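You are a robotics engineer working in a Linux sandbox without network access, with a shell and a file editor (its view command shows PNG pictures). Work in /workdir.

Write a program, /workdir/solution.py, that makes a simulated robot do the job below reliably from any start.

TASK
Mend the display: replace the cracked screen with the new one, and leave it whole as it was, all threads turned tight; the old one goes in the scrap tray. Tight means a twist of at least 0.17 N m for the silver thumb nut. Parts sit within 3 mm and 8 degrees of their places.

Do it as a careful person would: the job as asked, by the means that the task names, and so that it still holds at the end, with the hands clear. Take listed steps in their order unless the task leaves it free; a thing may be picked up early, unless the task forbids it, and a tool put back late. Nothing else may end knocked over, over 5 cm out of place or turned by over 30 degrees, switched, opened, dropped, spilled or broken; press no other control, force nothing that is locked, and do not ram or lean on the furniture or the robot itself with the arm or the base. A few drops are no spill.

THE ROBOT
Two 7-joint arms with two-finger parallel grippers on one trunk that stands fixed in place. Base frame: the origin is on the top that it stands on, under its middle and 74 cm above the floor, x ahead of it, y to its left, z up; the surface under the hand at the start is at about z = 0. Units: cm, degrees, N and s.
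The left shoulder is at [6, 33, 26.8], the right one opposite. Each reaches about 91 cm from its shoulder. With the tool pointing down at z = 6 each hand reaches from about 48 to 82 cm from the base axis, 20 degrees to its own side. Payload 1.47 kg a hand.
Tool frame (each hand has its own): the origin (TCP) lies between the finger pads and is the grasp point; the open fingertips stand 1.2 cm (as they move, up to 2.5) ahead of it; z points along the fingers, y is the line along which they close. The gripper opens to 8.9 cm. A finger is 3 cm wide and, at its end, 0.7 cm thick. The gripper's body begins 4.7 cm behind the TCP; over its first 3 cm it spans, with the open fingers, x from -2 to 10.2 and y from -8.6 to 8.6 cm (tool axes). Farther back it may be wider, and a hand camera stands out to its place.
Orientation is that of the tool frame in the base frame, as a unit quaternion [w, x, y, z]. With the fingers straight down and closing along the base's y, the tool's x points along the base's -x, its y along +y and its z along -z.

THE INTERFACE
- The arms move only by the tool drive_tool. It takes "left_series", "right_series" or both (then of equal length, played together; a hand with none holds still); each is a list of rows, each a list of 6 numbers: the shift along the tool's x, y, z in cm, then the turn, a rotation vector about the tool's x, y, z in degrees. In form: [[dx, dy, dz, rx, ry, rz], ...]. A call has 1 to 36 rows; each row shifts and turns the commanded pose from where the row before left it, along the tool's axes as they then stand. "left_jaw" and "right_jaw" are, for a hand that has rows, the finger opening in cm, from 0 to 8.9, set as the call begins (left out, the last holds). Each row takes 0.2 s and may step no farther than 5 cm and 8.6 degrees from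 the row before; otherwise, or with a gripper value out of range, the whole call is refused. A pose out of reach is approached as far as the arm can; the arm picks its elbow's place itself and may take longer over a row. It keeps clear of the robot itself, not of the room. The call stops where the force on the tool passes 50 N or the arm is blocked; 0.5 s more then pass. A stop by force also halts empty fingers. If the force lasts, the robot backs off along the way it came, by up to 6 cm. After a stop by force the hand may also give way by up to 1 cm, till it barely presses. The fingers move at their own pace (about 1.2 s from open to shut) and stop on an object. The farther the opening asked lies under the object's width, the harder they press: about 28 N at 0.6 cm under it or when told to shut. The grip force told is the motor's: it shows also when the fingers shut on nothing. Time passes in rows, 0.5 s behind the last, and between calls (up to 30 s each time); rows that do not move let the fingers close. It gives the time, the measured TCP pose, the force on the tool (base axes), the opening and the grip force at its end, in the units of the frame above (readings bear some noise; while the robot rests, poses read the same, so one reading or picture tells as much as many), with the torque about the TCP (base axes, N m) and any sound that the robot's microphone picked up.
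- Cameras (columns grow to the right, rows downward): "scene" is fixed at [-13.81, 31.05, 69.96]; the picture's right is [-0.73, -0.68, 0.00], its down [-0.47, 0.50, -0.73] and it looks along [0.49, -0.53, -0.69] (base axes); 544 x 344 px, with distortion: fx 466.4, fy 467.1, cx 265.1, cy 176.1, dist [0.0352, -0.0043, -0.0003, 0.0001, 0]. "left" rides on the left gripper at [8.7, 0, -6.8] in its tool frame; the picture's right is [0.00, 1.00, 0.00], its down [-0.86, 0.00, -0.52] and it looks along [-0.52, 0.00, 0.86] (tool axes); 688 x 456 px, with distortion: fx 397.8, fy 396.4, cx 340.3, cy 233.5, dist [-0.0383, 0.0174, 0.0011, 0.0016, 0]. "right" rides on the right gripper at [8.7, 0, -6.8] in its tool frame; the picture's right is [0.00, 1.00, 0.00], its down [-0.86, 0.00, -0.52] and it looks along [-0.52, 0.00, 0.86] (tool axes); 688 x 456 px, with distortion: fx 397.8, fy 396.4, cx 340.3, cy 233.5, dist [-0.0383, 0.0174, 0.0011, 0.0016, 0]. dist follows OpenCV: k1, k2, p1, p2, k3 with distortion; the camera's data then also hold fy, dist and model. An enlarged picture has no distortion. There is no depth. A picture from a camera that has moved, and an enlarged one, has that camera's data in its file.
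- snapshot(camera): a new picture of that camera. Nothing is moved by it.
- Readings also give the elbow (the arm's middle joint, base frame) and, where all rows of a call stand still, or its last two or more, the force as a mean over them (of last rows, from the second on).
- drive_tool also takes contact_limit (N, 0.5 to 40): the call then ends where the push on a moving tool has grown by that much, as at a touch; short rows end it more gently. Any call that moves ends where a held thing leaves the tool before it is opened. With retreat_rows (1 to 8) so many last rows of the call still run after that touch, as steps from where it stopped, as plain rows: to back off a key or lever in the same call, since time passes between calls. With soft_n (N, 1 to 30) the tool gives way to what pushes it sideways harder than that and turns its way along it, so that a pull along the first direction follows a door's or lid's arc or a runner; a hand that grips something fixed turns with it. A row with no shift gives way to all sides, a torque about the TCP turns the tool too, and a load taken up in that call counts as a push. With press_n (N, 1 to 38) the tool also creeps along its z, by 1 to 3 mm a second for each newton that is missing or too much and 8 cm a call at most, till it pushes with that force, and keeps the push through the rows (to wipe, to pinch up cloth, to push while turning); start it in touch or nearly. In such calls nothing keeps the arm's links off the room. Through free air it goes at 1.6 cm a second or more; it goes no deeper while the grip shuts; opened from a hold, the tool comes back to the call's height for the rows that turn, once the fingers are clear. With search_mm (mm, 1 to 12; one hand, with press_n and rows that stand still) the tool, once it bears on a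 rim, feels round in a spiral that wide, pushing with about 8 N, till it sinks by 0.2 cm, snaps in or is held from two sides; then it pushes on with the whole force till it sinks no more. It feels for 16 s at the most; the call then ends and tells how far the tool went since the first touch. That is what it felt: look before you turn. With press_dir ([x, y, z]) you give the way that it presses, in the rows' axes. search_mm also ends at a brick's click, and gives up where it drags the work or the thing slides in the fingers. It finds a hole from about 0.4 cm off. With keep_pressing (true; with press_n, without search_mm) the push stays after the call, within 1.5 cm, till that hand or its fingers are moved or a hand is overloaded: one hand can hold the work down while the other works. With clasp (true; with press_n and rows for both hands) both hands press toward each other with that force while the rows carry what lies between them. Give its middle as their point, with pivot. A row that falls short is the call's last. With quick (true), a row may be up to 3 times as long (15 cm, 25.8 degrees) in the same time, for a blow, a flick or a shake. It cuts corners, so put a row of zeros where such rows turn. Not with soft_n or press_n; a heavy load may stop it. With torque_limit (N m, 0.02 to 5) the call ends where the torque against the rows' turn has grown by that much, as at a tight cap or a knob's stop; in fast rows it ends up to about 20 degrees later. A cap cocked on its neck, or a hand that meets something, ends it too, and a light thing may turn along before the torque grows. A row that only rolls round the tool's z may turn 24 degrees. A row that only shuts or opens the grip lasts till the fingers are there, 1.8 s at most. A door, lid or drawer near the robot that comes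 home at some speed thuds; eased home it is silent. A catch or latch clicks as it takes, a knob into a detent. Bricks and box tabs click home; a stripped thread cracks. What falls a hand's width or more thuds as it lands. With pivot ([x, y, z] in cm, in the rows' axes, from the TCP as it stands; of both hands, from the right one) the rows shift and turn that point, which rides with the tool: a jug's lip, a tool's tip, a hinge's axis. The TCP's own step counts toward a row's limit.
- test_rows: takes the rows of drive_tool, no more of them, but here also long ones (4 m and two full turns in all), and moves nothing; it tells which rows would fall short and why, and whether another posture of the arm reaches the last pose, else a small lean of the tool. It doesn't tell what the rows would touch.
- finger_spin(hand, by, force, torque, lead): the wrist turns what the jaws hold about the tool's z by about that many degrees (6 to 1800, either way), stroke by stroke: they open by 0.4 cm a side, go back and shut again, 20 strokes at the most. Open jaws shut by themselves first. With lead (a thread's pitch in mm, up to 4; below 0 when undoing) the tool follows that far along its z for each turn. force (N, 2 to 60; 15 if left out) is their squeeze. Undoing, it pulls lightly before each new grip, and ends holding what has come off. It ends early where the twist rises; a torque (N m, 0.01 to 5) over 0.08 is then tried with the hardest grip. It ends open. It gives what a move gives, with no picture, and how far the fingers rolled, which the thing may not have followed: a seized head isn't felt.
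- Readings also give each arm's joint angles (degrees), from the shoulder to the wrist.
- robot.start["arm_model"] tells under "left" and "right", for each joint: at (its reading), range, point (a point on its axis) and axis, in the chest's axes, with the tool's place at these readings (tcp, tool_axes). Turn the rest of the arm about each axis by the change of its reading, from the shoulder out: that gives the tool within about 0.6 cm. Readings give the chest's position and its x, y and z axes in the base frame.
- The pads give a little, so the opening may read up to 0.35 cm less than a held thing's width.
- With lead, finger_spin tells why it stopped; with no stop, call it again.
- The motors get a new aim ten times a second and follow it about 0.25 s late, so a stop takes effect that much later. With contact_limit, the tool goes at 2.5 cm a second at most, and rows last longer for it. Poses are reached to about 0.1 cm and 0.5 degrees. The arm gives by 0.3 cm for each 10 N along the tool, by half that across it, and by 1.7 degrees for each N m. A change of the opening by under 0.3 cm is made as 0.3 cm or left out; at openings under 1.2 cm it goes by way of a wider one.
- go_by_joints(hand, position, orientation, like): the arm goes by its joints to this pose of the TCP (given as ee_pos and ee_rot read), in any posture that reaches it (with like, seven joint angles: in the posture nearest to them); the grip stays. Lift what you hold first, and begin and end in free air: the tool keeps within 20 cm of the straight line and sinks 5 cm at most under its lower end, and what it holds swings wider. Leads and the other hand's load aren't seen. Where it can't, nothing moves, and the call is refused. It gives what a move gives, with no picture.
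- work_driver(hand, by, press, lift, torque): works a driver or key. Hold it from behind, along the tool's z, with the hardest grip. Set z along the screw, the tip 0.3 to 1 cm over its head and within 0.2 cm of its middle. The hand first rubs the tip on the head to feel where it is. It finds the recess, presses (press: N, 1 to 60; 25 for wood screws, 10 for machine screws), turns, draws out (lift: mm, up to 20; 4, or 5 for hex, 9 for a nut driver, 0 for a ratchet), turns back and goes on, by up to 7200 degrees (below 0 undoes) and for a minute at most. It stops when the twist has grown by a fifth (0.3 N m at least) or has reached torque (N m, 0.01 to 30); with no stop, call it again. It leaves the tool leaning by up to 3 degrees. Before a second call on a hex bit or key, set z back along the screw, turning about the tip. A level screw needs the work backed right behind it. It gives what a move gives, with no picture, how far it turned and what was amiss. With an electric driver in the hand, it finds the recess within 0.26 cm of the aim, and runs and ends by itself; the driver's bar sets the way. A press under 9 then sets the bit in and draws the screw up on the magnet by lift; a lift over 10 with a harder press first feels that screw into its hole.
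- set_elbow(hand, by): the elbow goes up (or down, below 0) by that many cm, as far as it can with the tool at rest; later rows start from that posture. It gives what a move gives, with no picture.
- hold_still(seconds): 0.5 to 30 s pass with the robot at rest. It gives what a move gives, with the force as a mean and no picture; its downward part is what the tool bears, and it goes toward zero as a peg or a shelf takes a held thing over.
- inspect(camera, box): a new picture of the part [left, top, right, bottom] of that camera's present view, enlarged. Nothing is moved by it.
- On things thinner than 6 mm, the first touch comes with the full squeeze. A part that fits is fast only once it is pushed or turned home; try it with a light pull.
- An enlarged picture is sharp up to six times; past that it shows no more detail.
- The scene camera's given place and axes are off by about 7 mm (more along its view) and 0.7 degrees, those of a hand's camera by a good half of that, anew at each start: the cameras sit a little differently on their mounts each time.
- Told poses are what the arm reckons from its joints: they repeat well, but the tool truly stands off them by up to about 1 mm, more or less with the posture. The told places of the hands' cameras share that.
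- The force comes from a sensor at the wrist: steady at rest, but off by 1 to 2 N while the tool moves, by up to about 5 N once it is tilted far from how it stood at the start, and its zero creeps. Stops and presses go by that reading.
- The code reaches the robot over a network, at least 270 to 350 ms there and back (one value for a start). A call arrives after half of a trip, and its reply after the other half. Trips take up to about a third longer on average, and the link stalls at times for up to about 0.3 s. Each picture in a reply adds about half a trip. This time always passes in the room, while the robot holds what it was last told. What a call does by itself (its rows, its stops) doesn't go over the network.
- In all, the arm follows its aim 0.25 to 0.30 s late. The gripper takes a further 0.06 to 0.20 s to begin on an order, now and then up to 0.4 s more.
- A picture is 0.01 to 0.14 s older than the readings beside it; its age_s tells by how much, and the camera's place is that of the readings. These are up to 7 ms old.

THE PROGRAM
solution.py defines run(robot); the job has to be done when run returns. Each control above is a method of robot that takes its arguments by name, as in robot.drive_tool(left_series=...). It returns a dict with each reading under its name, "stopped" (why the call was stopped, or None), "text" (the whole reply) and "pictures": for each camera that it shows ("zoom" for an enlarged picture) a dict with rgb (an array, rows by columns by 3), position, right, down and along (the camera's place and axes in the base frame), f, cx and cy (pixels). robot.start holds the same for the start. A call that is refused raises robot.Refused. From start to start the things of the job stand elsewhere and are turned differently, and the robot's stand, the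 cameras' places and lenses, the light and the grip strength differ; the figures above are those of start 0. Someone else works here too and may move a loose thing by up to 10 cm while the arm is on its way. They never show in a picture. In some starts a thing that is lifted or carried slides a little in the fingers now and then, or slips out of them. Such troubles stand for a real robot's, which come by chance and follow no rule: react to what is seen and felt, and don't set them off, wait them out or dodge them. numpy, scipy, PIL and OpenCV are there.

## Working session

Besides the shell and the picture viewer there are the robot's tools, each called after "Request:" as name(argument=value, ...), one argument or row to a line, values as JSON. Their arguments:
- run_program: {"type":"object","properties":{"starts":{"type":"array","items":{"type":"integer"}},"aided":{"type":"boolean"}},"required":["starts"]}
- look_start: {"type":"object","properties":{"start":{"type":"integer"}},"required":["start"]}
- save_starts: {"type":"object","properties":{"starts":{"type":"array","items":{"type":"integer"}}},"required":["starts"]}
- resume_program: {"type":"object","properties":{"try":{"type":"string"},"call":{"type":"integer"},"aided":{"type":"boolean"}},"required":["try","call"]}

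Start 0 reads:
t: 0.0
left_ee_pos: [38.92, -4.56, 29.37]
left_ee_rot: [0.0, -0.001, 1.0, 0.0]
left_wrist_force: [0.0, 0.0, 0.0]
left_wrist_torque: [0.0, 0.0, 0.0]
left_grip_width: 8.88
left_gripper_force: 0.2
left_joint angles: [45.6, 4.0, 3.3, 101.4, -0.3, 74.6, -130.9]
left_elbow: [10.91, 27.6, 55.7]
right_ee_pos: [28.11, -36.76, 28.11]
right_ee_rot: [0.001, -0.001, 1.0, 0.001]
right_wrist_force: [0.0, 0.0, 0.0]
right_wrist_torque: [0.0, 0.0, 0.0]
right_grip_width: 8.88
right_gripper_force: 0.1
right_joint angles: [-52.9, -61.2, 26.4, 147.3, 23.1, 91.1, 141.0]
right_elbow: [-6.3, -12.92, 45.11]
chest position: [-0.0, -0.0, 26.8]
chest axes: [[1.0, 0.0004, 0.0], [-0.0004, 1.0, 0.0], [0.0, 0.0, 1.0]]
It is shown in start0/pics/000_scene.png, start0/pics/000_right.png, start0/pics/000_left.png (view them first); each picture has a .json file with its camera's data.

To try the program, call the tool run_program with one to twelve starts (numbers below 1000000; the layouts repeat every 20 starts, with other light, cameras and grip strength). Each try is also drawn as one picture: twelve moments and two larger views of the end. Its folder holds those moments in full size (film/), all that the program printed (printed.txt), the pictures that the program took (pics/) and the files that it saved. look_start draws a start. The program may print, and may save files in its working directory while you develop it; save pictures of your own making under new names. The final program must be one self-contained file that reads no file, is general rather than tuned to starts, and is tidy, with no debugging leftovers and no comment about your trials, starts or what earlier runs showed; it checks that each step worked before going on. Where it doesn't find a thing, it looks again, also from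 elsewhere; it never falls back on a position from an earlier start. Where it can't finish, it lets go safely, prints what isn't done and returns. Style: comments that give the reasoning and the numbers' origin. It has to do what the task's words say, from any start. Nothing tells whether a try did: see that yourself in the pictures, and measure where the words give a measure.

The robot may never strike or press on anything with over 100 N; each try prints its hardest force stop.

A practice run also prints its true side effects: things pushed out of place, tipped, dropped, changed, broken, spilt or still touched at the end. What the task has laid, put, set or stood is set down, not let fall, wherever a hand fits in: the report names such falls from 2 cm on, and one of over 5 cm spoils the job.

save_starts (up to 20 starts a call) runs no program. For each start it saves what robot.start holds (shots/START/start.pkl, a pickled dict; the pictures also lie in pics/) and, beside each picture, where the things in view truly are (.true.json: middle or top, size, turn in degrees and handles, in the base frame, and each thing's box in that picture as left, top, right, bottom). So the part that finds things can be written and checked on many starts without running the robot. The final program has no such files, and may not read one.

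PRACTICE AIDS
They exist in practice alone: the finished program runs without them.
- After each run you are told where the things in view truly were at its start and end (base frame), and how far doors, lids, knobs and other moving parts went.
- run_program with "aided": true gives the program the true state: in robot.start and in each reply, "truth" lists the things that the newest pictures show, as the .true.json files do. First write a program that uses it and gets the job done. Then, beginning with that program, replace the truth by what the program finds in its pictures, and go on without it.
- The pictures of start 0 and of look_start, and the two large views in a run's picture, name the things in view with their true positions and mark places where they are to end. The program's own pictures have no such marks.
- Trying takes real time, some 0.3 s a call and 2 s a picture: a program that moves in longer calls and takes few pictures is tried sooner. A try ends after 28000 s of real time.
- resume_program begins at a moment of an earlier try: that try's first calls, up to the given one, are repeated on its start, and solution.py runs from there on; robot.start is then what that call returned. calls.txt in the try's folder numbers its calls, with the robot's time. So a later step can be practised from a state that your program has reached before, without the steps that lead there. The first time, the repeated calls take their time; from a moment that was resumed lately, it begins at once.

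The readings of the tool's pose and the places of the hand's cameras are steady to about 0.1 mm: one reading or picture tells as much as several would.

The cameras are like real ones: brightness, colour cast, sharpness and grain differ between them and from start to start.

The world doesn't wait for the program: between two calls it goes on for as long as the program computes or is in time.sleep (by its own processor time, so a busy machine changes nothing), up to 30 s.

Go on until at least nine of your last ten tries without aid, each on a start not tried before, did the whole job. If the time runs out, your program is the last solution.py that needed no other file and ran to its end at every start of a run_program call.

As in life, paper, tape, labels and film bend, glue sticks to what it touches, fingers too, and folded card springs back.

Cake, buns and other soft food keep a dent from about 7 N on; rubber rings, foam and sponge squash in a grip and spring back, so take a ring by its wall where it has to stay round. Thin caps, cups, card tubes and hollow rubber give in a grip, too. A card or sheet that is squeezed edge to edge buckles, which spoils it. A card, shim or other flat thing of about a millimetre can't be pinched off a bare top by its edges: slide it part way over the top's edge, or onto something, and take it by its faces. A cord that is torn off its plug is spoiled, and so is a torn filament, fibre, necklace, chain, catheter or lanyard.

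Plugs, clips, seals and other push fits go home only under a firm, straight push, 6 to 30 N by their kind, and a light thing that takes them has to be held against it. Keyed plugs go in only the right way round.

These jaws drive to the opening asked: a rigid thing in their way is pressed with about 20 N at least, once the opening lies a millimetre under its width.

```bash
cd /workdir; ls -laR . | head -50; cat start0/pics/*.json
```

```text
.:
total 16
drwxr-xr-x  4 agent agent 4096 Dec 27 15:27 .
drwxr-xr-x 22 root  root  4096 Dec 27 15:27 ..
drwxr-xr-x  2 agent agent 4096 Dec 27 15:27 pics
drwxr-xr-x  3 agent agent 4096 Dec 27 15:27 start0

./pics:
total 8
drwxr-xr-x 2 agent agent 4096 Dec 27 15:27 .
drwxr-xr-x 4 agent agent 4096 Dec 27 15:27 ..

./start0:
total 12
drwxr-xr-x 3 agent agent 4096 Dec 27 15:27 .
drwxr-xr-x 4 agent agent 4096 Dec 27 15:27 ..
drwxr-xr-x 2 agent agent 4096 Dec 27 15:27 pics

./start0/pics:
total 1036
drwxr-xr-x 2 agent agent   4096 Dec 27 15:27 .
drwxr-xr-x 3 agent agent   4096 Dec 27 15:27 ..
-rw-r--r-- 1 agent agent    266 Jan  1  1970 000_left.json
-rw-r--r-- 1 agent agent 376359 Jan  1  1970 000_left.png
-rw-r--r-- 1 agent agent    272 Jan  1  1970 000_right.json
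-rw-r--r-- 1 agent agent 362728 Jan  1  1970 000_right.png
-rw-r--r-- 1 agent agent    275 Jan  1  1970 000_scene.json
-rw-r--r-- 1 agent agent 298064 Jan  1  1970 000_scene.png
{"position": [30.19, -4.61, 36.19], "right": [-0.0026, 1.0, 0.0012], "down": [0.856, 0.0016, 0.517], "along": [0.517, 0.0024, -0.856], "f": 397.8, "cx": 340.3, "cy": 233.5, "fy": 396.4, "dist": [-0.0383, 0.0174, 0.0011, 0.0016, 0], "model": "radial", "age_s": 0.047}{"position": [19.49, -36.84, 34.91], "right": [-0.0013, 1.0, 0.0027], "down": [0.8551, -0.0003, 0.5184], "along": [0.5184, 0.0031, -0.8551], "f": 397.8, "cx": 340.3, "cy": 233.5, "fy": 396.4, "dist": [-0.0383, 0.0174, 0.0011, 0.0016, 0], "model": "radial", "age_s": 0.022}{"position": [-13.81, 31.05, 69.96], "right": [-0.733, -0.6802, 0.0], "down": [-0.4683, 0.5047, -0.7252], "along": [0.4933, -0.5316, -0.6885], "f": 466.4, "cx": 265.1, "cy": 176.1, "fy": 467.1, "dist": [0.0352, -0.0043, -0.0003, 0.0001, 0], "model": "radial", "age_s": 0.016}
```

View /workdir/start0/pics/000_scene.png

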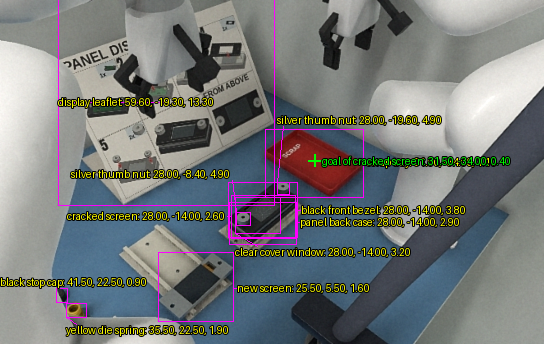

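View /workdir/start0/pics/000_right.png

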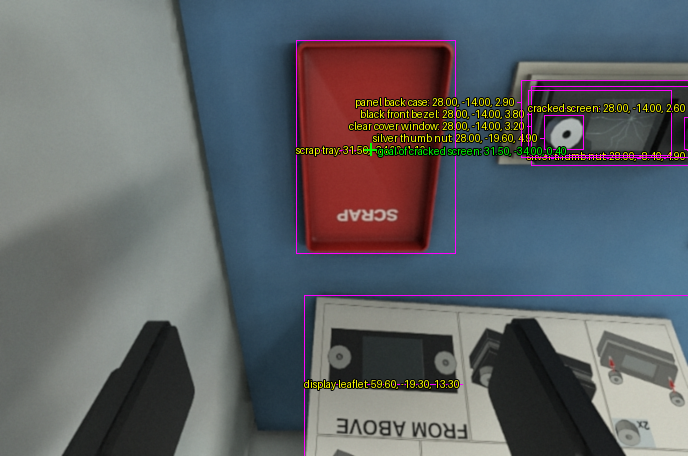

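View /workdir/start0/pics/000_left.png

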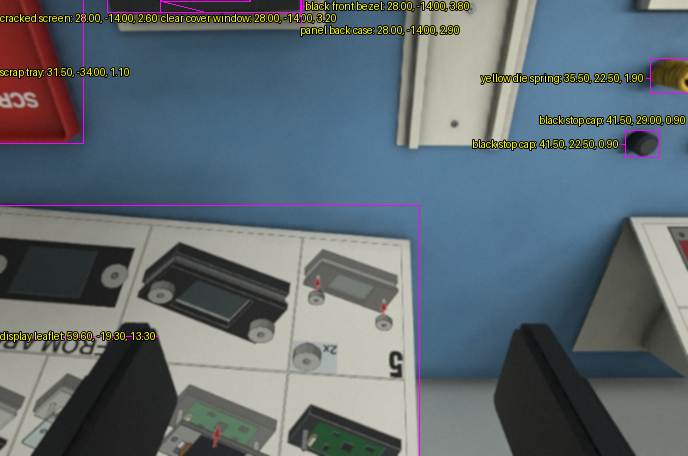

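Request:
save_starts(
  starts=[0,1,2,3,4,5,6,7,8,9,10,11,12,13,14,15,16,17,18,19],
)

```text
shots/0: start.pkl, pics/000_scene.true.json, pics/000_right.true.json, pics/000_left.true.json
shots/1: start.pkl, pics/000_scene.true.json, pics/000_right.true.json, pics/000_left.true.json
shots/2: start.pkl, pics/000_scene.true.json, pics/000_right.true.json, pics/000_left.true.json
shots/3: start.pkl, pics/000_scene.true.json, pics/000_right.true.json, pics/000_left.true.json
shots/4: start.pkl, pics/000_scene.true.json, pics/000_right.true.json, pics/000_left.true.json
shots/5: start.pkl, pics/000_scene.true.json, pics/000_right.true.json, pics/000_left.true.json
shots/6: start.pkl, pics/000_scene.true.json, pics/000_right.true.json, pics/000_left.true.json
shots/7: start.pkl, pics/000_scene.true.json, pics/000_right.true.json, pics/000_left.true.json
shots/8: start.pkl, pics/000_scene.true.json, pics/000_right.true.json, pics/000_left.true.json
shots/9: start.pkl, pics/000_scene.true.json, pics/000_right.true.json, pics/000_left.true.json
shots/10: start.pkl, pics/000_scene.true.json, pics/000_right.true.json, pics/000_left.true.json
shots/11: start.pkl, pics/000_scene.true.json, pics/000_right.true.json, pics/000_left.true.json
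shots/12: start.pkl, pics/000_scene.true.json, pics/000_right.true.json, pics/000_left.true.json
shots/13: start.pkl, pics/000_scene.true.json, pics/000_right.true.json, pics/000_left.true.json
shots/14: start.pkl, pics/000_scene.true.json, pics/000_right.true.json, pics/000_left.true.json
shots/15: start.pkl, pics/000_scene.true.json, pics/000_right.true.json, pics/000_left.true.json
shots/16: start.pkl, pics/000_scene.true.json, pics/000_right.true.json, pics/000_left.true.json
shots/17: start.pkl, pics/000_scene.true.json, pics/000_right.true.json, pics/000_left.true.json
shots/18: start.pkl, pics/000_scene.true.json, pics/000_right.true.json, pics/000_left.true.json
shots/19: start.pkl, pics/000_scene.true.json, pics/000_right.true.json, pics/000_left.true.json
```

```bash
cd /workdir; ls -R shots | head -40; cat shots/0/pics/*scene*.true.json; nproc; free -g; python3 -c "import cv2,scipy,numpy,sys;print(cv2.__version__,scipy.__version__,numpy.__version__,sys.version)"; pip list 2>/dev/null
```

```text
shots:
0
1
10
11
12
13
14
15
16
17
18
19
2
3
4
5
6
7
8
9

shots/0:
pics
start.pkl

shots/0/pics:
000_left.json
000_left.png
000_left.true.json
000_right.json
000_right.png
000_right.true.json
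000_scene.json
000_scene.png
000_scene.true.json

shots/1:
pics
start.pkl
{"time_s": 0.0, "things": [{"name": "new screen", "centre": [25.5, 5.5, 1.6], "size": [12.8, 5.2, 0.8], "yaw": -87.0, "tilt": 0, "foot_top_z": [1.2, 2.0], "box": [158, 252, 233, 321]}, {"name": "clear cover window", "centre": [28.0, -14.0, 3.2], "size": [13.0, 5.6, 0.4], "yaw": -90.0, "tilt": 0, "foot_top_z": [3.0, 3.4], "box": [235, 197, 280, 233]}, {"name": "black front bezel", "centre": [28.0, -14.0, 3.8], "size": [13.2, 6.0, 0.8], "yaw": -90.0, "tilt": 0, "foot_top_z": [3.4, 4.2], "box": [228, 182, 297, 237]}, {"name": "silver thumb nut", "centre": [28.0, -8.4, 4.9], "size": [2.4, 2.4, 1.5], "yaw": -90.0, "tilt": 0, "foot_top_z": [4.2, 5.7], "box": [236, 212, 250, 225]}, {"name": "silver thumb nut", "centre": [28.0, -19.6, 4.9], "size": [2.4, 2.4, 1.5], "yaw": -90.0, "tilt": 0, "foot_top_z": [4.2, 5.7], "box": [277, 182, 289, 194]}, {"name": "cracked screen", "centre": [28.0, -14.0, 2.6], "size": [12.8, 5.2, 0.8], "yaw": -90.0, "tilt": 0, "foot_top_z": [2.2, 3.0], "box": [231, 195, 295, 238]}, {"name": "scrap tray", "top": [31.5, -34.0, 0.4], "size": [11.2, 18.2], "yaw": -90.0}, {"name": "scrap tray", "centre": [31.5, -34.0, 1.1], "size": [12.0, 19.0, 2.2], "yaw": -90.0, "tilt": 0, "foot_top_z": [0.0, 2.2], "box": [265, 129, 363, 197]}, {"name": "panel back case", "centre": [28.0, -14.0, 2.9], "size": [13.2, 6.0, 4.5], "yaw": -90.0, "tilt": 0, "foot_top_z": [0.6, 5.1], "box": [229, 202, 296, 244]}, {"name": "display leaflet", "centre": [59.6, -19.3, 13.3], "size": [42.0, 19.3, 26.5], "yaw": -95.0, "tilt": 0, "foot_top_z": [0.0, 26.5], "box": [58, -1, 274, 205]}, {"name": "yellow die spring", "centre": [35.5, 22.5, 1.9], "size": [2.1, 2.1, 3.8], "yaw": -90.0, "tilt": 0, "foot_top_z": [0.0, 3.8],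 "box": [66, 303, 86, 317]}, {"name": "black stop cap", "centre": [41.5, 22.5, 0.9], "size": [2.0, 2.0, 1.8], "yaw": -90.0, "tilt": 0, "foot_top_z": [0.0, 1.8], "box": [56, 288, 67, 302]}, {"name": "black stop cap", "centre": [41.5, 29.0, 0.9], "size": [2.0, 2.0, 1.8], "yaw": -90.0, "tilt": 0, "foot_top_z": [0.0, 1.8]}]}2
               total        used        free      shared  buff/cache   available
Mem:               3           0           3           0           0           3
Swap:              0           0           0
4.12.0 1.16.1 2.3.5 3.13.15 (main, Aug  5 2026, 12:25:43) [GCC 15.3.0]
```

```bash
cd /workdir; cat > /tmp/a.py <<'E'
import json,pickle,glob
for s in range(20):
    th={}
    for c in ['scene','left','right']:
        for t in json.load(open(f'shots/{s}/pics/000_{c}.true.json'))['things']:
            if 'centre' in t: th[(t['name'],tuple(t['centre']))]=t
    st=pickle.load(open(f'shots/{s}/start.pkl','rb'))
    print('---',s,st['left_ee_pos'],st['right_ee_pos'],st['pictures']['scene']['position'])
    for k,t in sorted(th.items()): print('   ',t['name'],t['centre'],t['size'],t['yaw'])
print({k:v for k,v in st.items() if k!='pictures'})
print({k:(v if k!='rgb' else v.shape) for k,v in st['pictures']['scene'].items()})
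E
python3 /tmp/a.py
```

```text
--- 0 [38.92, -4.56, 29.37] [28.11, -36.76, 28.11] [-13.81  31.05  69.96]
    black front bezel [28.0, -14.0, 3.8] [13.2, 6.0, 0.8] -90.0
    black stop cap [41.5, 22.5, 0.9] [2.0, 2.0, 1.8] -90.0
    black stop cap [41.5, 29.0, 0.9] [2.0, 2.0, 1.8] -90.0
    clear cover window [28.0, -14.0, 3.2] [13.0, 5.6, 0.4] -90.0
    cracked screen [28.0, -14.0, 2.6] [12.8, 5.2, 0.8] -90.0
    display leaflet [59.6, -19.3, 13.3] [42.0, 19.3, 26.5] -95.0
    new screen [25.5, 5.5, 1.6] [12.8, 5.2, 0.8] -87.0
    panel back case [28.0, -14.0, 2.9] [13.2, 6.0, 4.5] -90.0
    scrap tray [31.5, -34.0, 1.1] [12.0, 19.0, 2.2] -90.0
    silver thumb nut [28.0, -19.6, 4.9] [2.4, 2.4, 1.5] -90.0
    silver thumb nut [28.0, -8.4, 4.9] [2.4, 2.4, 1.5] -90.0
    yellow die spring [35.5, 22.5, 1.9] [2.1, 2.1, 3.8] -90.0
--- 1 [46.29, -0.69, 35.01] [31.58, -33.88, 24.85] [ 3.4   4.32 93.18]
    black front bezel [23.0, -14.0, 3.8] [13.2, 6.0, 0.8] -90.0
    black stop cap [36.5, 22.5, 0.9] [2.0, 2.0, 1.8] -90.0
    clear cover window [23.0, -14.0, 3.2] [13.0, 5.6, 0.4] -90.0
    cracked screen [23.0, -14.0, 2.6] [12.8, 5.2, 0.8] -90.0
    display leaflet [50.2, -23.0, 13.3] [42.0, 19.3, 26.5] -97.0
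    new screen [20.5, 5.5, 1.6] [12.8, 5.2, 0.8] -87.0
    panel back case [23.0, -14.0, 2.9] [13.2, 6.0, 4.5] -90.0
    scrap tray [26.5, -34.0, 1.1] [12.0, 19.0, 2.2] -90.0
    silver thumb nut [23.0, -19.6, 4.9] [2.4, 2.4, 1.5] -90.0
    silver thumb nut [23.0, -8.4, 4.9] [2.4, 2.4, 1.5] -90.0
    yellow die spring [30.5, 22.5, 1.9] [2.1, 2.1, 3.8] -90.0
--- 2 [46.06, -4.62, 25.21] [35.27, -45.34, 27.68] [-10.32  29.05  71.75]
    black front bezel [28.0, -19.0, 3.8] [13.2, 6.0, 0.8] -90.0
    black stop cap [41.5, 17.5, 0.9] [2.0, 2.0, 1.8] -90.0
    black stop cap [41.5, 24.0, 0.9] [2.0, 2.0, 1.8] -90.0
    clear cover window [28.0, -19.0, 3.2] [13.0, 5.6, 0.4] -90.0
    cracked screen [28.0, -19.0, 2.6] [12.8, 5.2, 0.8] -90.0
    display leaflet [56.4, -24.3, 13.3] [42.0, 19.3, 26.5] -87.0
    new screen [25.5, 0.5, 1.6] [12.8, 5.2, 0.8] -87.0
    panel back case [28.0, -19.0, 2.9] [13.2, 6.0, 4.5] -90.0
    pilot punch [28.9, 15.6, 1.8] [1.3, 1.3, 3.3] -90.0
    scrap tray [31.5, -39.0, 1.1] [12.0, 19.0, 2.2] -90.0
    silver thumb nut [28.0, -24.6, 4.9] [2.4, 2.4, 1.5] -90.0
    silver thumb nut [28.0, -13.4, 4.9] [2.4, 2.4, 1.5] -90.0
    yellow die spring [35.5, 17.5, 1.9] [2.1, 2.1, 3.8] -90.0
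--- 3 [46.28, -1.8, 26.75] [25.3, -38.74, 31.79] [ 2.49  4.28 93.06]
    black front bezel [23.0, -14.0, 3.8] [13.2, 6.0, 0.8] -90.0
    black stop cap [36.5, 22.5, 0.9] [2.0, 2.0, 1.8] -90.0
    black stop cap [36.5, 29.0, 0.9] [2.0, 2.0, 1.8] -90.0
    clear cover window [23.0, -14.0, 3.2] [13.0, 5.6, 0.4] -90.0
    cracked screen [23.0, -14.0, 2.6] [12.8, 5.2, 0.8] -90.0
    display leaflet [54.0, -22.9, 13.3] [42.0, 19.3, 26.5] -98.0
    new screen [20.5, 5.5, 1.6] [12.8, 5.2, 0.8] -87.0
    panel back case [23.0, -14.0, 2.9] [13.2, 6.0, 4.5] -90.0
    pilot punch [23.9, 20.6, 1.8] [1.3, 1.3, 3.3] -90.0
    scrap tray [26.5, -34.0, 1.1] [12.0, 19.0, 2.2] -90.0
    silver thumb nut [23.0, -19.6, 4.9] [2.4, 2.4, 1.5] -90.0
    silver thumb nut [23.0, -8.4, 4.9] [2.4, 2.4, 1.5] -90.0
    square punch [23.9, 24.6, 1.8] [1.5, 1.5, 3.3] -90.0
    yellow die spring [30.5, 22.5, 1.9] [2.1, 2.1, 3.8] -90.0
    yellow die spring [30.5, 29.0, 1.9] [2.1, 2.1, 3.8] -90.0
--- 4 [45.87, -5.84, 22.41] [28.59, -36.44, 25.32] [ 6.93  8.04 92.8 ]
    black front bezel [23.0, -14.0, 3.8] [13.2, 6.0, 0.8] -90.0
    black stop cap [36.5, 22.5, 0.9] [2.0, 2.0, 1.8] -90.0
    black stop cap [36.5, 29.0, 0.9] [2.0, 2.0, 1.8] -90.0
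    clear cover window [23.0, -14.0, 3.2] [13.0, 5.6, 0.4] -90.0
    cracked screen [23.0, -14.0, 2.6] [12.8, 5.2, 0.8] -90.0
    display leaflet [55.3, -21.1, 13.3] [42.0, 19.3, 26.5] -96.0
    new screen [20.5, 5.5, 1.6] [12.8, 5.2, 0.8] -87.0
    panel back case [23.0, -14.0, 2.9] [13.2, 6.0, 4.5] -90.0
    pilot punch [23.9, 20.6, 1.8] [1.3, 1.3, 3.3] -90.0
    scrap tray [26.5, -34.0, 1.1] [12.0, 19.0, 2.2] -90.0
    silver thumb nut [23.0, -19.6, 4.9] [2.4, 2.4, 1.5] -90.0
    silver thumb nut [23.0, -8.4, 4.9] [2.4, 2.4, 1.5] -90.0
    square punch [23.9, 24.6, 1.8] [1.5, 1.5, 3.3] -90.0
    yellow die spring [30.5, 22.5, 1.9] [2.1, 2.1, 3.8] -90.0
    yellow die spring [30.5, 29.0, 1.9] [2.1, 2.1, 3.8] -90.0
--- 5 [38.54, -6.96, 31.52] [40.46, -50.07, 25.73] [-13.58  34.17  55.85]
    black front bezel [28.0, -24.0, 3.8] [13.2, 6.0, 0.8] -90.0
    black stop cap [41.5, 12.5, 0.9] [2.0, 2.0, 1.8] -90.0
    black stop cap [41.5, 19.0, 0.9] [2.0, 2.0, 1.8] -90.0
    clear cover window [28.0, -24.0, 3.2] [13.0, 5.6, 0.4] -90.0
    cracked screen [28.0, -24.0, 2.6] [12.8, 5.2, 0.8] -90.0
    display leaflet [58.6, -11.9, 13.3] [42.0, 19.3, 26.5] -81.0
    new screen [25.5, -4.5, 1.6] [12.8, 5.2, 0.8] -87.0
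    panel back case [28.0, -24.0, 2.9] [13.2, 6.0, 4.5] -90.0
    pilot punch [28.9, 10.6, 1.8] [1.3, 1.3, 3.3] -90.0
    scrap tray [31.5, -44.0, 1.1] [12.0, 19.0, 2.2] -90.0
    silver thumb nut [28.0, -29.6, 4.9] [2.4, 2.4, 1.5] -90.0
    silver thumb nut [28.0, -18.4, 4.9] [2.4, 2.4, 1.5] -90.0
    square punch [28.9, 14.6, 1.8] [1.5, 1.5, 3.3] -90.0
    yellow die spring [35.5, 12.5, 1.9] [2.1, 2.1, 3.8] -90.0
    yellow die spring [35.5, 19.0, 1.9] [2.1, 2.1, 3.8] -90.0
--- 6 [46.24, -1.46, 34.44] [26.09, -38.27, 29.62] [-2.67 26.32 82.14]
    black front bezel [23.0, -14.0, 3.8] [13.2, 6.0, 0.8] -90.0
    black stop cap [36.5, 22.5, 0.9] [2.0, 2.0, 1.8] -90.0
    clear cover window [23.0, -14.0, 3.2] [13.0, 5.6, 0.4] -90.0
    cracked screen [23.0, -14.0, 2.6] [12.8, 5.2, 0.8] -90.0
    display leaflet [50.9, -8.3, 13.3] [42.0, 19.3, 26.5] -96.0
    new screen [20.5, 5.5, 1.6] [12.8, 5.2, 0.8] -87.0
    panel back case [23.0, -14.0, 2.9] [13.2, 6.0, 4.5] -90.0
    pilot punch [23.9, 20.6, 1.8] [1.3, 1.3, 3.3] -90.0
    scrap tray [26.5, -34.0, 1.1] [12.0, 19.0, 2.2] -90.0
    silver thumb nut [23.0, -19.6, 4.9] [2.4, 2.4, 1.5] -90.0
    silver thumb nut [23.0, -8.4, 4.9] [2.4, 2.4, 1.5] -90.0
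--- 7 [38.44, -7.49, 33.09] [34.53, -40.77, 31.57] [-16.82  20.89  77.42]
    black front bezel [23.0, -14.0, 3.8] [13.2, 6.0, 0.8] -90.0
    black stop cap [36.5, 22.5, 0.9] [2.0, 2.0, 1.8] -90.0
    clear cover window [23.0, -14.0, 3.2] [13.0, 5.6, 0.4] -90.0
    cracked screen [23.0, -14.0, 2.6] [12.8, 5.2, 0.8] -90.0
    display leaflet [53.8, -12.3, 13.3] [42.0, 19.3, 26.5] -81.0
    new screen [20.5, 5.5, 1.6] [12.8, 5.2, 0.8] -87.0
    panel back case [23.0, -14.0, 2.9] [13.2, 6.0, 4.5] -90.0
    pilot punch [23.9, 20.6, 1.8] [1.3, 1.3, 3.3] -90.0
    scrap tray [26.5, -34.0, 1.1] [12.0, 19.0, 2.2] -90.0
    silver thumb nut [23.0, -19.6, 4.9] [2.4, 2.4, 1.5] -90.0
    silver thumb nut [23.0, -8.4, 4.9] [2.4, 2.4, 1.5] -90.0
    yellow die spring [30.5, 22.5, 1.9] [2.1, 2.1, 3.8] -90.0
--- 8 [38.73, -5.52, 29.29] [44.57, -46.25, 30.41] [-25.08  25.33  62.74]
    black front bezel [23.0, -24.0, 3.8] [13.2, 6.0, 0.8] -90.0
    black stop cap [36.5, 12.5, 0.9] [2.0, 2.0, 1.8] -90.0
    black stop cap [36.5, 19.0, 0.9] [2.0, 2.0, 1.8] -90.0
    clear cover window [23.0, -24.0, 3.2] [13.0, 5.6, 0.4] -90.0
    cracked screen [23.0, -24.0, 2.6] [12.8, 5.2, 0.8] -90.0
    display leaflet [48.5, -12.4, 13.3] [42.0, 19.3, 26.5] -93.0
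    new screen [20.5, -4.5, 1.6] [12.8, 5.2, 0.8] -87.0
    panel back case [23.0, -24.0, 2.9] [13.2, 6.0, 4.5] -90.0
    pilot punch [23.9, 10.6, 1.8] [1.3, 1.3, 3.3] -90.0
    scrap tray [26.5, -44.0, 1.1] [12.0, 19.0, 2.2] -90.0
    silver thumb nut [23.0, -29.6, 4.9] [2.4, 2.4, 1.5] -90.0
    silver thumb nut [23.0, -18.4, 4.9] [2.4, 2.4, 1.5] -90.0
    square punch [23.9, 14.6, 1.8] [1.5, 1.5, 3.3] -90.0
    yellow die spring [30.5, 12.5, 1.9] [2.1, 2.1, 3.8] -90.0
    yellow die spring [30.5, 19.0, 1.9] [2.1, 2.1, 3.8] -90.0
--- 9 [38.66, -6.19, 30.47] [26.02, -38.29, 29.47] [-15.39  24.68  80.31]
    black front bezel [23.0, -14.0, 3.8] [13.2, 6.0, 0.8] -90.0
    black stop cap [36.5, 22.5, 0.9] [2.0, 2.0, 1.8] -90.0
    clear cover window [23.0, -14.0, 3.2] [13.0, 5.6, 0.4] -90.0
    cracked screen [23.0, -14.0, 2.6] [12.8, 5.2, 0.8] -90.0
    display leaflet [49.5, -25.3, 13.3] [42.0, 19.3, 26.5] -94.0
    new screen [20.5, 5.5, 1.6] [12.8, 5.2, 0.8] -87.0
    panel back case [23.0, -14.0, 2.9] [13.2, 6.0, 4.5] -90.0
    pilot punch [23.9, 20.6, 1.8] [1.3, 1.3, 3.3] -90.0
    scrap tray [26.5, -34.0, 1.1] [12.0, 19.0, 2.2] -90.0
    silver thumb nut [23.0, -19.6, 4.9] [2.4, 2.4, 1.5] -90.0
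    silver thumb nut [23.0, -8.4, 4.9] [2.4, 2.4, 1.5] -90.0
    square punch [23.9, 24.6, 1.8] [1.5, 1.5, 3.3] -90.0
    yellow die spring [30.5, 22.5, 1.9] [2.1, 2.1, 3.8] -90.0
--- 10 [46.2, -3.18, 35.38] [28.51, -40.06, 32.92] [-27.41  31.05  56.16]
    black front bezel [23.0, -19.0, 3.8] [13.2, 6.0, 0.8] -90.0
    clear cover window [23.0, -19.0, 3.2] [13.0, 5.6, 0.4] -90.0
    cracked screen [23.0, -19.0, 2.6] [12.8, 5.2, 0.8] -90.0
    display leaflet [55.6, -18.2, 13.3] [42.0, 19.3, 26.5] -90.0
    new screen [20.5, 0.5, 1.6] [12.8, 5.2, 0.8] -87.0
    panel back case [23.0, -19.0, 2.9] [13.2, 6.0, 4.5] -90.0
    pilot punch [23.9, 15.6, 1.8] [1.3, 1.3, 3.3] -90.0
    scrap tray [26.5, -39.0, 1.1] [12.0, 19.0, 2.2] -90.0
    silver thumb nut [23.0, -24.6, 4.9] [2.4, 2.4, 1.5] -90.0
    silver thumb nut [23.0, -13.4, 4.9] [2.4, 2.4, 1.5] -90.0
--- 11 [46.23, -2.2, 32.03] [33.41, -36.17, 35.46] [21.45 64.5  37.14]
    black front bezel [28.0, -14.0, 3.8] [13.2, 6.0, 0.8] -90.0
    black stop cap [41.5, 22.5, 0.9] [2.0, 2.0, 1.8] -90.0
    black stop cap [41.5, 29.0, 0.9] [2.0, 2.0, 1.8] -90.0
    clear cover window [28.0, -14.0, 3.2] [13.0, 5.6, 0.4] -90.0
    cracked screen [28.0, -14.0, 2.6] [12.8, 5.2, 0.8] -90.0
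    display leaflet [57.4, -6.3, 13.3] [42.0, 19.3, 26.5] -96.0
    new screen [25.5, 5.5, 1.6] [12.8, 5.2, 0.8] -87.0
    panel back case [28.0, -14.0, 2.9] [13.2, 6.0, 4.5] -90.0
    pilot punch [28.9, 20.6, 1.8] [1.3, 1.3, 3.3] -90.0
    scrap tray [31.5, -34.0, 1.1] [12.0, 19.0, 2.2] -90.0
    silver thumb nut [28.0, -19.6, 4.9] [2.4, 2.4, 1.5] -90.0
    silver thumb nut [28.0, -8.4, 4.9] [2.4, 2.4, 1.5] -90.0
    steel dowel [23.9, 22.6, 2.0] [0.8, 0.8, 4.0] -90.0
    yellow die spring [35.5, 22.5, 1.9] [2.1, 2.1, 3.8] -90.0
--- 12 [45.69, -7.48, 26.95] [26.83, -37.71, 28.26] [-17.08  43.61  59.08]
    black front bezel [23.0, -14.0, 3.8] [13.2, 6.0, 0.8] -90.0
    black stop cap [36.5, 22.5, 0.9] [2.0, 2.0, 1.8] -90.0
    clear cover window [23.0, -14.0, 3.2] [13.0, 5.6, 0.4] -90.0
    cracked screen [23.0, -14.0, 2.6] [12.8, 5.2, 0.8] -90.0
    display leaflet [55.0, -20.7, 13.3] [42.0, 19.3, 26.5] -90.0
    panel back case [23.0, -14.0, 2.9] [13.2, 6.0, 4.5] -90.0
    scrap tray [26.5, -34.0, 1.1] [12.0, 19.0, 2.2] -90.0
    silver thumb nut [23.0, -19.6, 4.9] [2.4, 2.4, 1.5] -90.0
    silver thumb nut [23.0, -8.4, 4.9] [2.4, 2.4, 1.5] -90.0
--- 13 [46.23, -1.94, 32.87] [29.05, -36.06, 27.88] [ 4.78  0.55 95.9 ]
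    black front bezel [23.0, -14.0, 3.8] [13.2, 6.0, 0.8] -90.0
    black stop cap [36.5, 22.5, 0.9] [2.0, 2.0, 1.8] -90.0
    clear cover window [23.0, -14.0, 3.2] [13.0, 5.6, 0.4] -90.0
    cracked screen [23.0, -14.0, 2.6] [12.8, 5.2, 0.8] -90.0
    display leaflet [50.8, -4.5, 13.3] [42.0, 19.3, 26.5] -97.0
    new screen [20.5, 5.5, 1.6] [12.8, 5.2, 0.8] -87.0
    panel back case [23.0, -14.0, 2.9] [13.2, 6.0, 4.5] -90.0
    pilot punch [23.9, 20.6, 1.8] [1.3, 1.3, 3.3] -90.0
    scrap tray [26.5, -34.0, 1.1] [12.0, 19.0, 2.2] -90.0
    silver thumb nut [23.0, -19.6, 4.9] [2.4, 2.4, 1.5] -90.0
    silver thumb nut [23.0, -8.4, 4.9] [2.4, 2.4, 1.5] -90.0
    yellow die spring [30.5, 22.5, 1.9] [2.1, 2.1, 3.8] -90.0
--- 14 [46.16, -2.96, 25.52] [25.36, -38.75, 27.12] [-24.76  37.41  57.35]
    black front bezel [23.0, -14.0, 3.8] [13.2, 6.0, 0.8] -90.0
    black stop cap [36.5, 22.5, 0.9] [2.0, 2.0, 1.8] -90.0
    clear cover window [23.0, -14.0, 3.2] [13.0, 5.6, 0.4] -90.0
    cracked screen [23.0, -14.0, 2.6] [12.8, 5.2, 0.8] -90.0
    display leaflet [52.0, -9.6, 13.3] [42.0, 19.3, 26.5] -82.0
    new screen [20.5, 5.5, 1.6] [12.8, 5.2, 0.8] -87.0
    panel back case [23.0, -14.0, 2.9] [13.2, 6.0, 4.5] -90.0
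    scrap tray [26.5, -34.0, 1.1] [12.0, 19.0, 2.2] -90.0
    silver thumb nut [23.0, -19.6, 4.9] [2.4, 2.4, 1.5] -90.0
    silver thumb nut [23.0, -8.4, 4.9] [2.4, 2.4, 1.5] -90.0
--- 15 [51.89, -2.84, 25.17] [35.14, -44.28, 35.44] [-2.17 19.9  81.98]
    black front bezel [28.0, -19.0, 3.8] [13.2, 6.0, 0.8] -90.0
    black stop cap [41.5, 17.5, 0.9] [2.0, 2.0, 1.8] -90.0
    clear cover window [28.0, -19.0, 3.2] [13.0, 5.6, 0.4] -90.0
    cracked screen [28.0, -19.0, 2.6] [12.8, 5.2, 0.8] -90.0
    display leaflet [54.3, -7.0, 13.3] [42.0, 19.3, 26.5] -91.0
    new screen [25.5, 0.5, 1.6] [12.8, 5.2, 0.8] -87.0
    panel back case [28.0, -19.0, 2.9] [13.2, 6.0, 4.5] -90.0
    pilot punch [28.9, 15.6, 1.8] [1.3, 1.3, 3.3] -90.0
    scrap tray [31.5, -39.0, 1.1] [12.0, 19.0, 2.2] -90.0
    silver thumb nut [28.0, -24.6, 4.9] [2.4, 2.4, 1.5] -90.0
    silver thumb nut [28.0, -13.4, 4.9] [2.4, 2.4, 1.5] -90.0
    square punch [28.9, 19.6, 1.8] [1.5, 1.5, 3.3] -90.0
    steel dowel [23.9, 17.6, 2.0] [0.8, 0.8, 4.0] -90.0
    yellow die spring [35.5, 17.5, 1.9] [2.1, 2.1, 3.8] -90.0
    yellow die spring [35.5, 24.0, 1.9] [2.1, 2.1, 3.8] -90.0
--- 16 [38.82, -5.38, 33.1] [26.81, -37.8, 32.08] [-13.71  30.95  74.54]
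    black front bezel [23.0, -14.0, 3.8] [13.2, 6.0, 0.8] -90.0
    black stop cap [36.5, 22.5, 0.9] [2.0, 2.0, 1.8] -90.0
    clear cover window [23.0, -14.0, 3.2] [13.0, 5.6, 0.4] -90.0
    cracked screen [23.0, -14.0, 2.6] [12.8, 5.2, 0.8] -90.0
    display leaflet [52.3, -17.4, 13.3] [42.0, 19.3, 26.5] -82.0
    new screen [20.5, 5.5, 1.6] [12.8, 5.2, 0.8] -87.0
    panel back case [23.0, -14.0, 2.9] [13.2, 6.0, 4.5] -90.0
    scrap tray [26.5, -34.0, 1.1] [12.0, 19.0, 2.2] -90.0
    silver thumb nut [23.0, -19.6, 4.9] [2.4, 2.4, 1.5] -90.0
    silver thumb nut [23.0, -8.4, 4.9] [2.4, 2.4, 1.5] -90.0
    yellow die spring [30.5, 22.5, 1.9] [2.1, 2.1, 3.8] -90.0
--- 17 [38.97, -3.75, 28.65] [28.97, -36.07, 25.64] [-17.36  36.66  69.7 ]
    black front bezel [23.0, -14.0, 3.8] [13.2, 6.0, 0.8] -90.0
    black stop cap [36.5, 22.5, 0.9] [2.0, 2.0, 1.8] -90.0
    clear cover window [23.0, -14.0, 3.2] [13.0, 5.6, 0.4] -90.0
    cracked screen [23.0, -14.0, 2.6] [12.8, 5.2, 0.8] -90.0
    display leaflet [49.4, -23.3, 13.3] [42.0, 19.3, 26.5] -95.0
    new screen [20.5, 5.5, 1.6] [12.8, 5.2, 0.8] -87.0
    panel back case [23.0, -14.0, 2.9] [13.2, 6.0, 4.5] -90.0
    scrap tray [26.5, -34.0, 1.1] [12.0, 19.0, 2.2] -90.0
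    silver thumb nut [23.0, -19.6, 4.9] [2.4, 2.4, 1.5] -90.0
    silver thumb nut [23.0, -8.4, 4.9] [2.4, 2.4, 1.5] -90.0
    yellow die spring [30.5, 22.5, 1.9] [2.1, 2.1, 3.8] -90.0
--- 18 [38.95, -3.94, 28.69] [37.2, -38.32, 30.87] [-26.62  28.46  70.24]
    black front bezel [23.0, -14.0, 3.8] [13.2, 6.0, 0.8] -90.0
    black stop cap [36.5, 22.5, 0.9] [2.0, 2.0, 1.8] -90.0
    clear cover window [23.0, -14.0, 3.2] [13.0, 5.6, 0.4] -90.0
    cracked screen [23.0, -14.0, 2.6] [12.8, 5.2, 0.8] -90.0
    display leaflet [50.1, -3.9, 13.3] [42.0, 19.3, 26.5] -89.0
    new screen [20.5, 5.5, 1.6] [12.8, 5.2, 0.8] -87.0
    panel back case [23.0, -14.0, 2.9] [13.2, 6.0, 4.5] -90.0
    scrap tray [26.5, -34.0, 1.1] [12.0, 19.0, 2.2] -90.0
    silver thumb nut [23.0, -19.6, 4.9] [2.4, 2.4, 1.5] -90.0
    silver thumb nut [23.0, -8.4, 4.9] [2.4, 2.4, 1.5] -90.0
    yellow die spring [30.5, 22.5, 1.9] [2.1, 2.1, 3.8] -90.0
--- 19 [38.89, -4.68, 30.78] [30.53, -34.8, 28.98] [-15.46  34.58  70.01]
    black front bezel [23.0, -14.0, 3.8] [13.2, 6.0, 0.8] -90.0
    black stop cap [36.5, 22.5, 0.9] [2.0, 2.0, 1.8] -90.0
    clear cover window [23.0, -14.0, 3.2] [13.0, 5.6, 0.4] -90.0
    cracked screen [23.0, -14.0, 2.6] [12.8, 5.2, 0.8] -90.0
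    display leaflet [53.8, -24.3, 13.3] [42.0, 19.3, 26.5] -97.0
    new screen [20.5, 5.5, 1.6] [12.8, 5.2, 0.8] -87.0
    panel back case [23.0, -14.0, 2.9] [13.2, 6.0, 4.5] -90.0
    scrap tray [26.5, -34.0, 1.1] [12.0, 19.0, 2.2] -90.0
    silver thumb nut [23.0, -19.6, 4.9] [2.4, 2.4, 1.5] -90.0
    silver thumb nut [23.0, -8.4, 4.9] [2.4, 2.4, 1.5] -90.0
    yellow die spring [30.5, 22.5, 1.9] [2.1, 2.1, 3.8] -90.0
{'stopped': None, 'text': 't: 0.0\nleft_ee_pos: [38.89, -4.68, 30.78]\nleft_ee_rot: [0.0, 0.0, 1.0, 0.0]\nleft_wrist_force: [0.0, 0.0, 0.0]\nleft_wrist_torque: [0.0, 0.0, 0.0]\nleft_grip_width: 8.89\nleft_gripper_force: 0.0\nleft_joint angles: [42.3, 4.1, 6.9, 99.0, -0.5, 76.9, -130.7]\nleft_elbow: [10.9, 27.6, 55.69]\nright_ee_pos: [30.53, -34.8, 28.98]\nright_ee_rot: [-0.001, -0.001, 1.0, 0.0]\nright_wrist_force: [0.0, 0.0, 0.0]\nright_wrist_torque: [0.0, 0.0, 0.0]\nright_grip_width: 8.89\nright_gripper_force: 0.0\nright_joint angles: [-61.4, -62.7, 34.1, 142.5, 29.9, 94.8, 138.6]\nright_elbow: [-2.91, -10.51, 44.11]\nchest position: [0.01, 0.0, 26.8]\nchest axes: [[1.0, 0.0004, 0.0], [-0.0004, 1.0, 0.0], [0.0, 0.0, 1.0]]', 't': 0.0, 'left_ee_pos': [38.89, -4.68, 30.78], 'left_ee_rot': [0.0, 0.0, 1.0, 0.0], 'left_wrist_force': [0.0, 0.0, 0.0], 'left_wrist_torque': [0.0, 0.0, 0.0], 'left_grip_width': 8.89, 'left_gripper_force': 0.0, 'left_joint angles': [42.3, 4.1, 6.9, 99.0, -0.5, 76.9, -130.7], 'left_elbow': [10.9, 27.6, 55.69], 'right_ee_pos': [30.53, -34.8, 28.98], 'right_ee_rot': [-0.001, -0.001, 1.0, 0.0], 'right_wrist_force': [0.0, 0.0, 0.0], 'right_wrist_torque': [0.0, 0.0, 0.0], 'right_grip_width': 8.89, 'right_gripper_force': 0.0, 'right_joint angles': [-61.4, -62.7, 34.1, 142.5, 29.9, 94.8, 138.6], 'right_elbow': [-2.91, -10.51, 44.11], 'chest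 position': [0.01, 0.0, 26.8], 'chest axes': [[1.0, 0.0004, 0.0], [-0.0004, 1.0, 0.0], [0.0, 0.0, 1.0]], 'arm_model': {'left': {'at': [42.3, 4.05, 6.89, 99.03, -0.51, 76.94, -130.69], 'range': [[-175.0, 175.0], [-116.0, 118.0], [-175.0, 175.0], [-3.0, 181.0], [-175.0, 175.0], [-95.0, 178.0], [-175.0, 175.0]], 'point': [[6.0, 33.0, 0.0], [6.0, 33.0, 0.0], [7.53, 31.61, 29.23], [10.95, 27.64, 28.86], [33.91, 1.07, 28.68], [33.91, 1.07, 28.68], [38.87, -4.69, 18.98]], 'axis': [[0.0, 0.0, -1.0], [0.673, 0.7396, 0.0], [-0.0523, 0.0476, -0.9975], [0.7566, 0.6538, -0.0085], [-0.6355, 0.7384, 0.2258], [0.758, 0.6523, 0.0003], [-0.0003, -0.0001, 1.0]], 'slides': [False, False, False, False, False, False, False], 'tcp': [38.88, -4.69, 4.0], 'tool_axes': [[-1.0, -0.0004, -0.0003], [-0.0004, 1.0, 0.0001], [0.0003, 0.0001, -1.0]]}, 'right': {'at': [-61.4, -62.66, 34.1, 142.48, 29.92, 94.83, 138.6], 'range': [[-175.0, 175.0], [-116.0, 118.0], [-175.0, 175.0], [-3.0, 181.0], [-175.0, 175.0], [-95.0, 178.0], [-175.0, 175.0]], 'point': [[6.0, -33.0, 0.0], [6.0, -33.0, 0.0], [-6.46, -10.15, 13.46], [-2.92, -10.49, 17.32], [24.84, -29.77, 26.88], [24.84, -29.77, 26.88], [30.53, -34.79, 17.18]], 'axis': [[0.0, 0.0, 1.0], [0.878, 0.4787, 0.0], [-0.4253, 0.7799, 0.4593], [0.6037, 0.6225, -0.498], [0.748, -0.6584, 0.0837], [0.6608, 0.7505, -0.0011], [-0.0011, -0.0005, -1.0]], 'slides': [False, False, False, False, False, False, False], 'tcp': [30.51, -34.8, 2.2], 'tool_axes': [[-1.0, -0.0007, 0.0011], [-0.0007, 1.0, -0.0005], [-0.0011, -0.0005, -1.0]]}}}
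{'position': array([-15.46,  34.58,  70.01]), 'right': array([-0.7964, -0.6047,  0.    ]), 'down': array([-0.4049,  0.5332, -0.7428]), 'along': array([ 0.4492, -0.5916, -0.6695]), 'f': 464.8, 'cx': 265.1, 'cy': 176.1, 'fy': 465.6, 'dist': array([ 0.0352, -0.0043, -0.0003,  0.0001,  0.    ]), 'model': 'radial', 'age_s': 0.026, 'rgb': (344, 544, 3)}
```

```bash
cd /workdir; mkdir -p w; cat > /tmp/b.py <<'E'
import cv2,numpy as np
for k in range(2):
    ims=[cv2.imread(f'shots/{s}/pics/000_scene.png') for s in range(k*10,k*10+10)]
    ims+= [np.zeros_like(ims[0])]*2
    cv2.imwrite(f'w/m{k}.png',np.vstack([np.hstack(ims[i*3:i*3+3]) for i in range(4)]))
E
python3 /tmp/b.py
```

```text
(no output)
```

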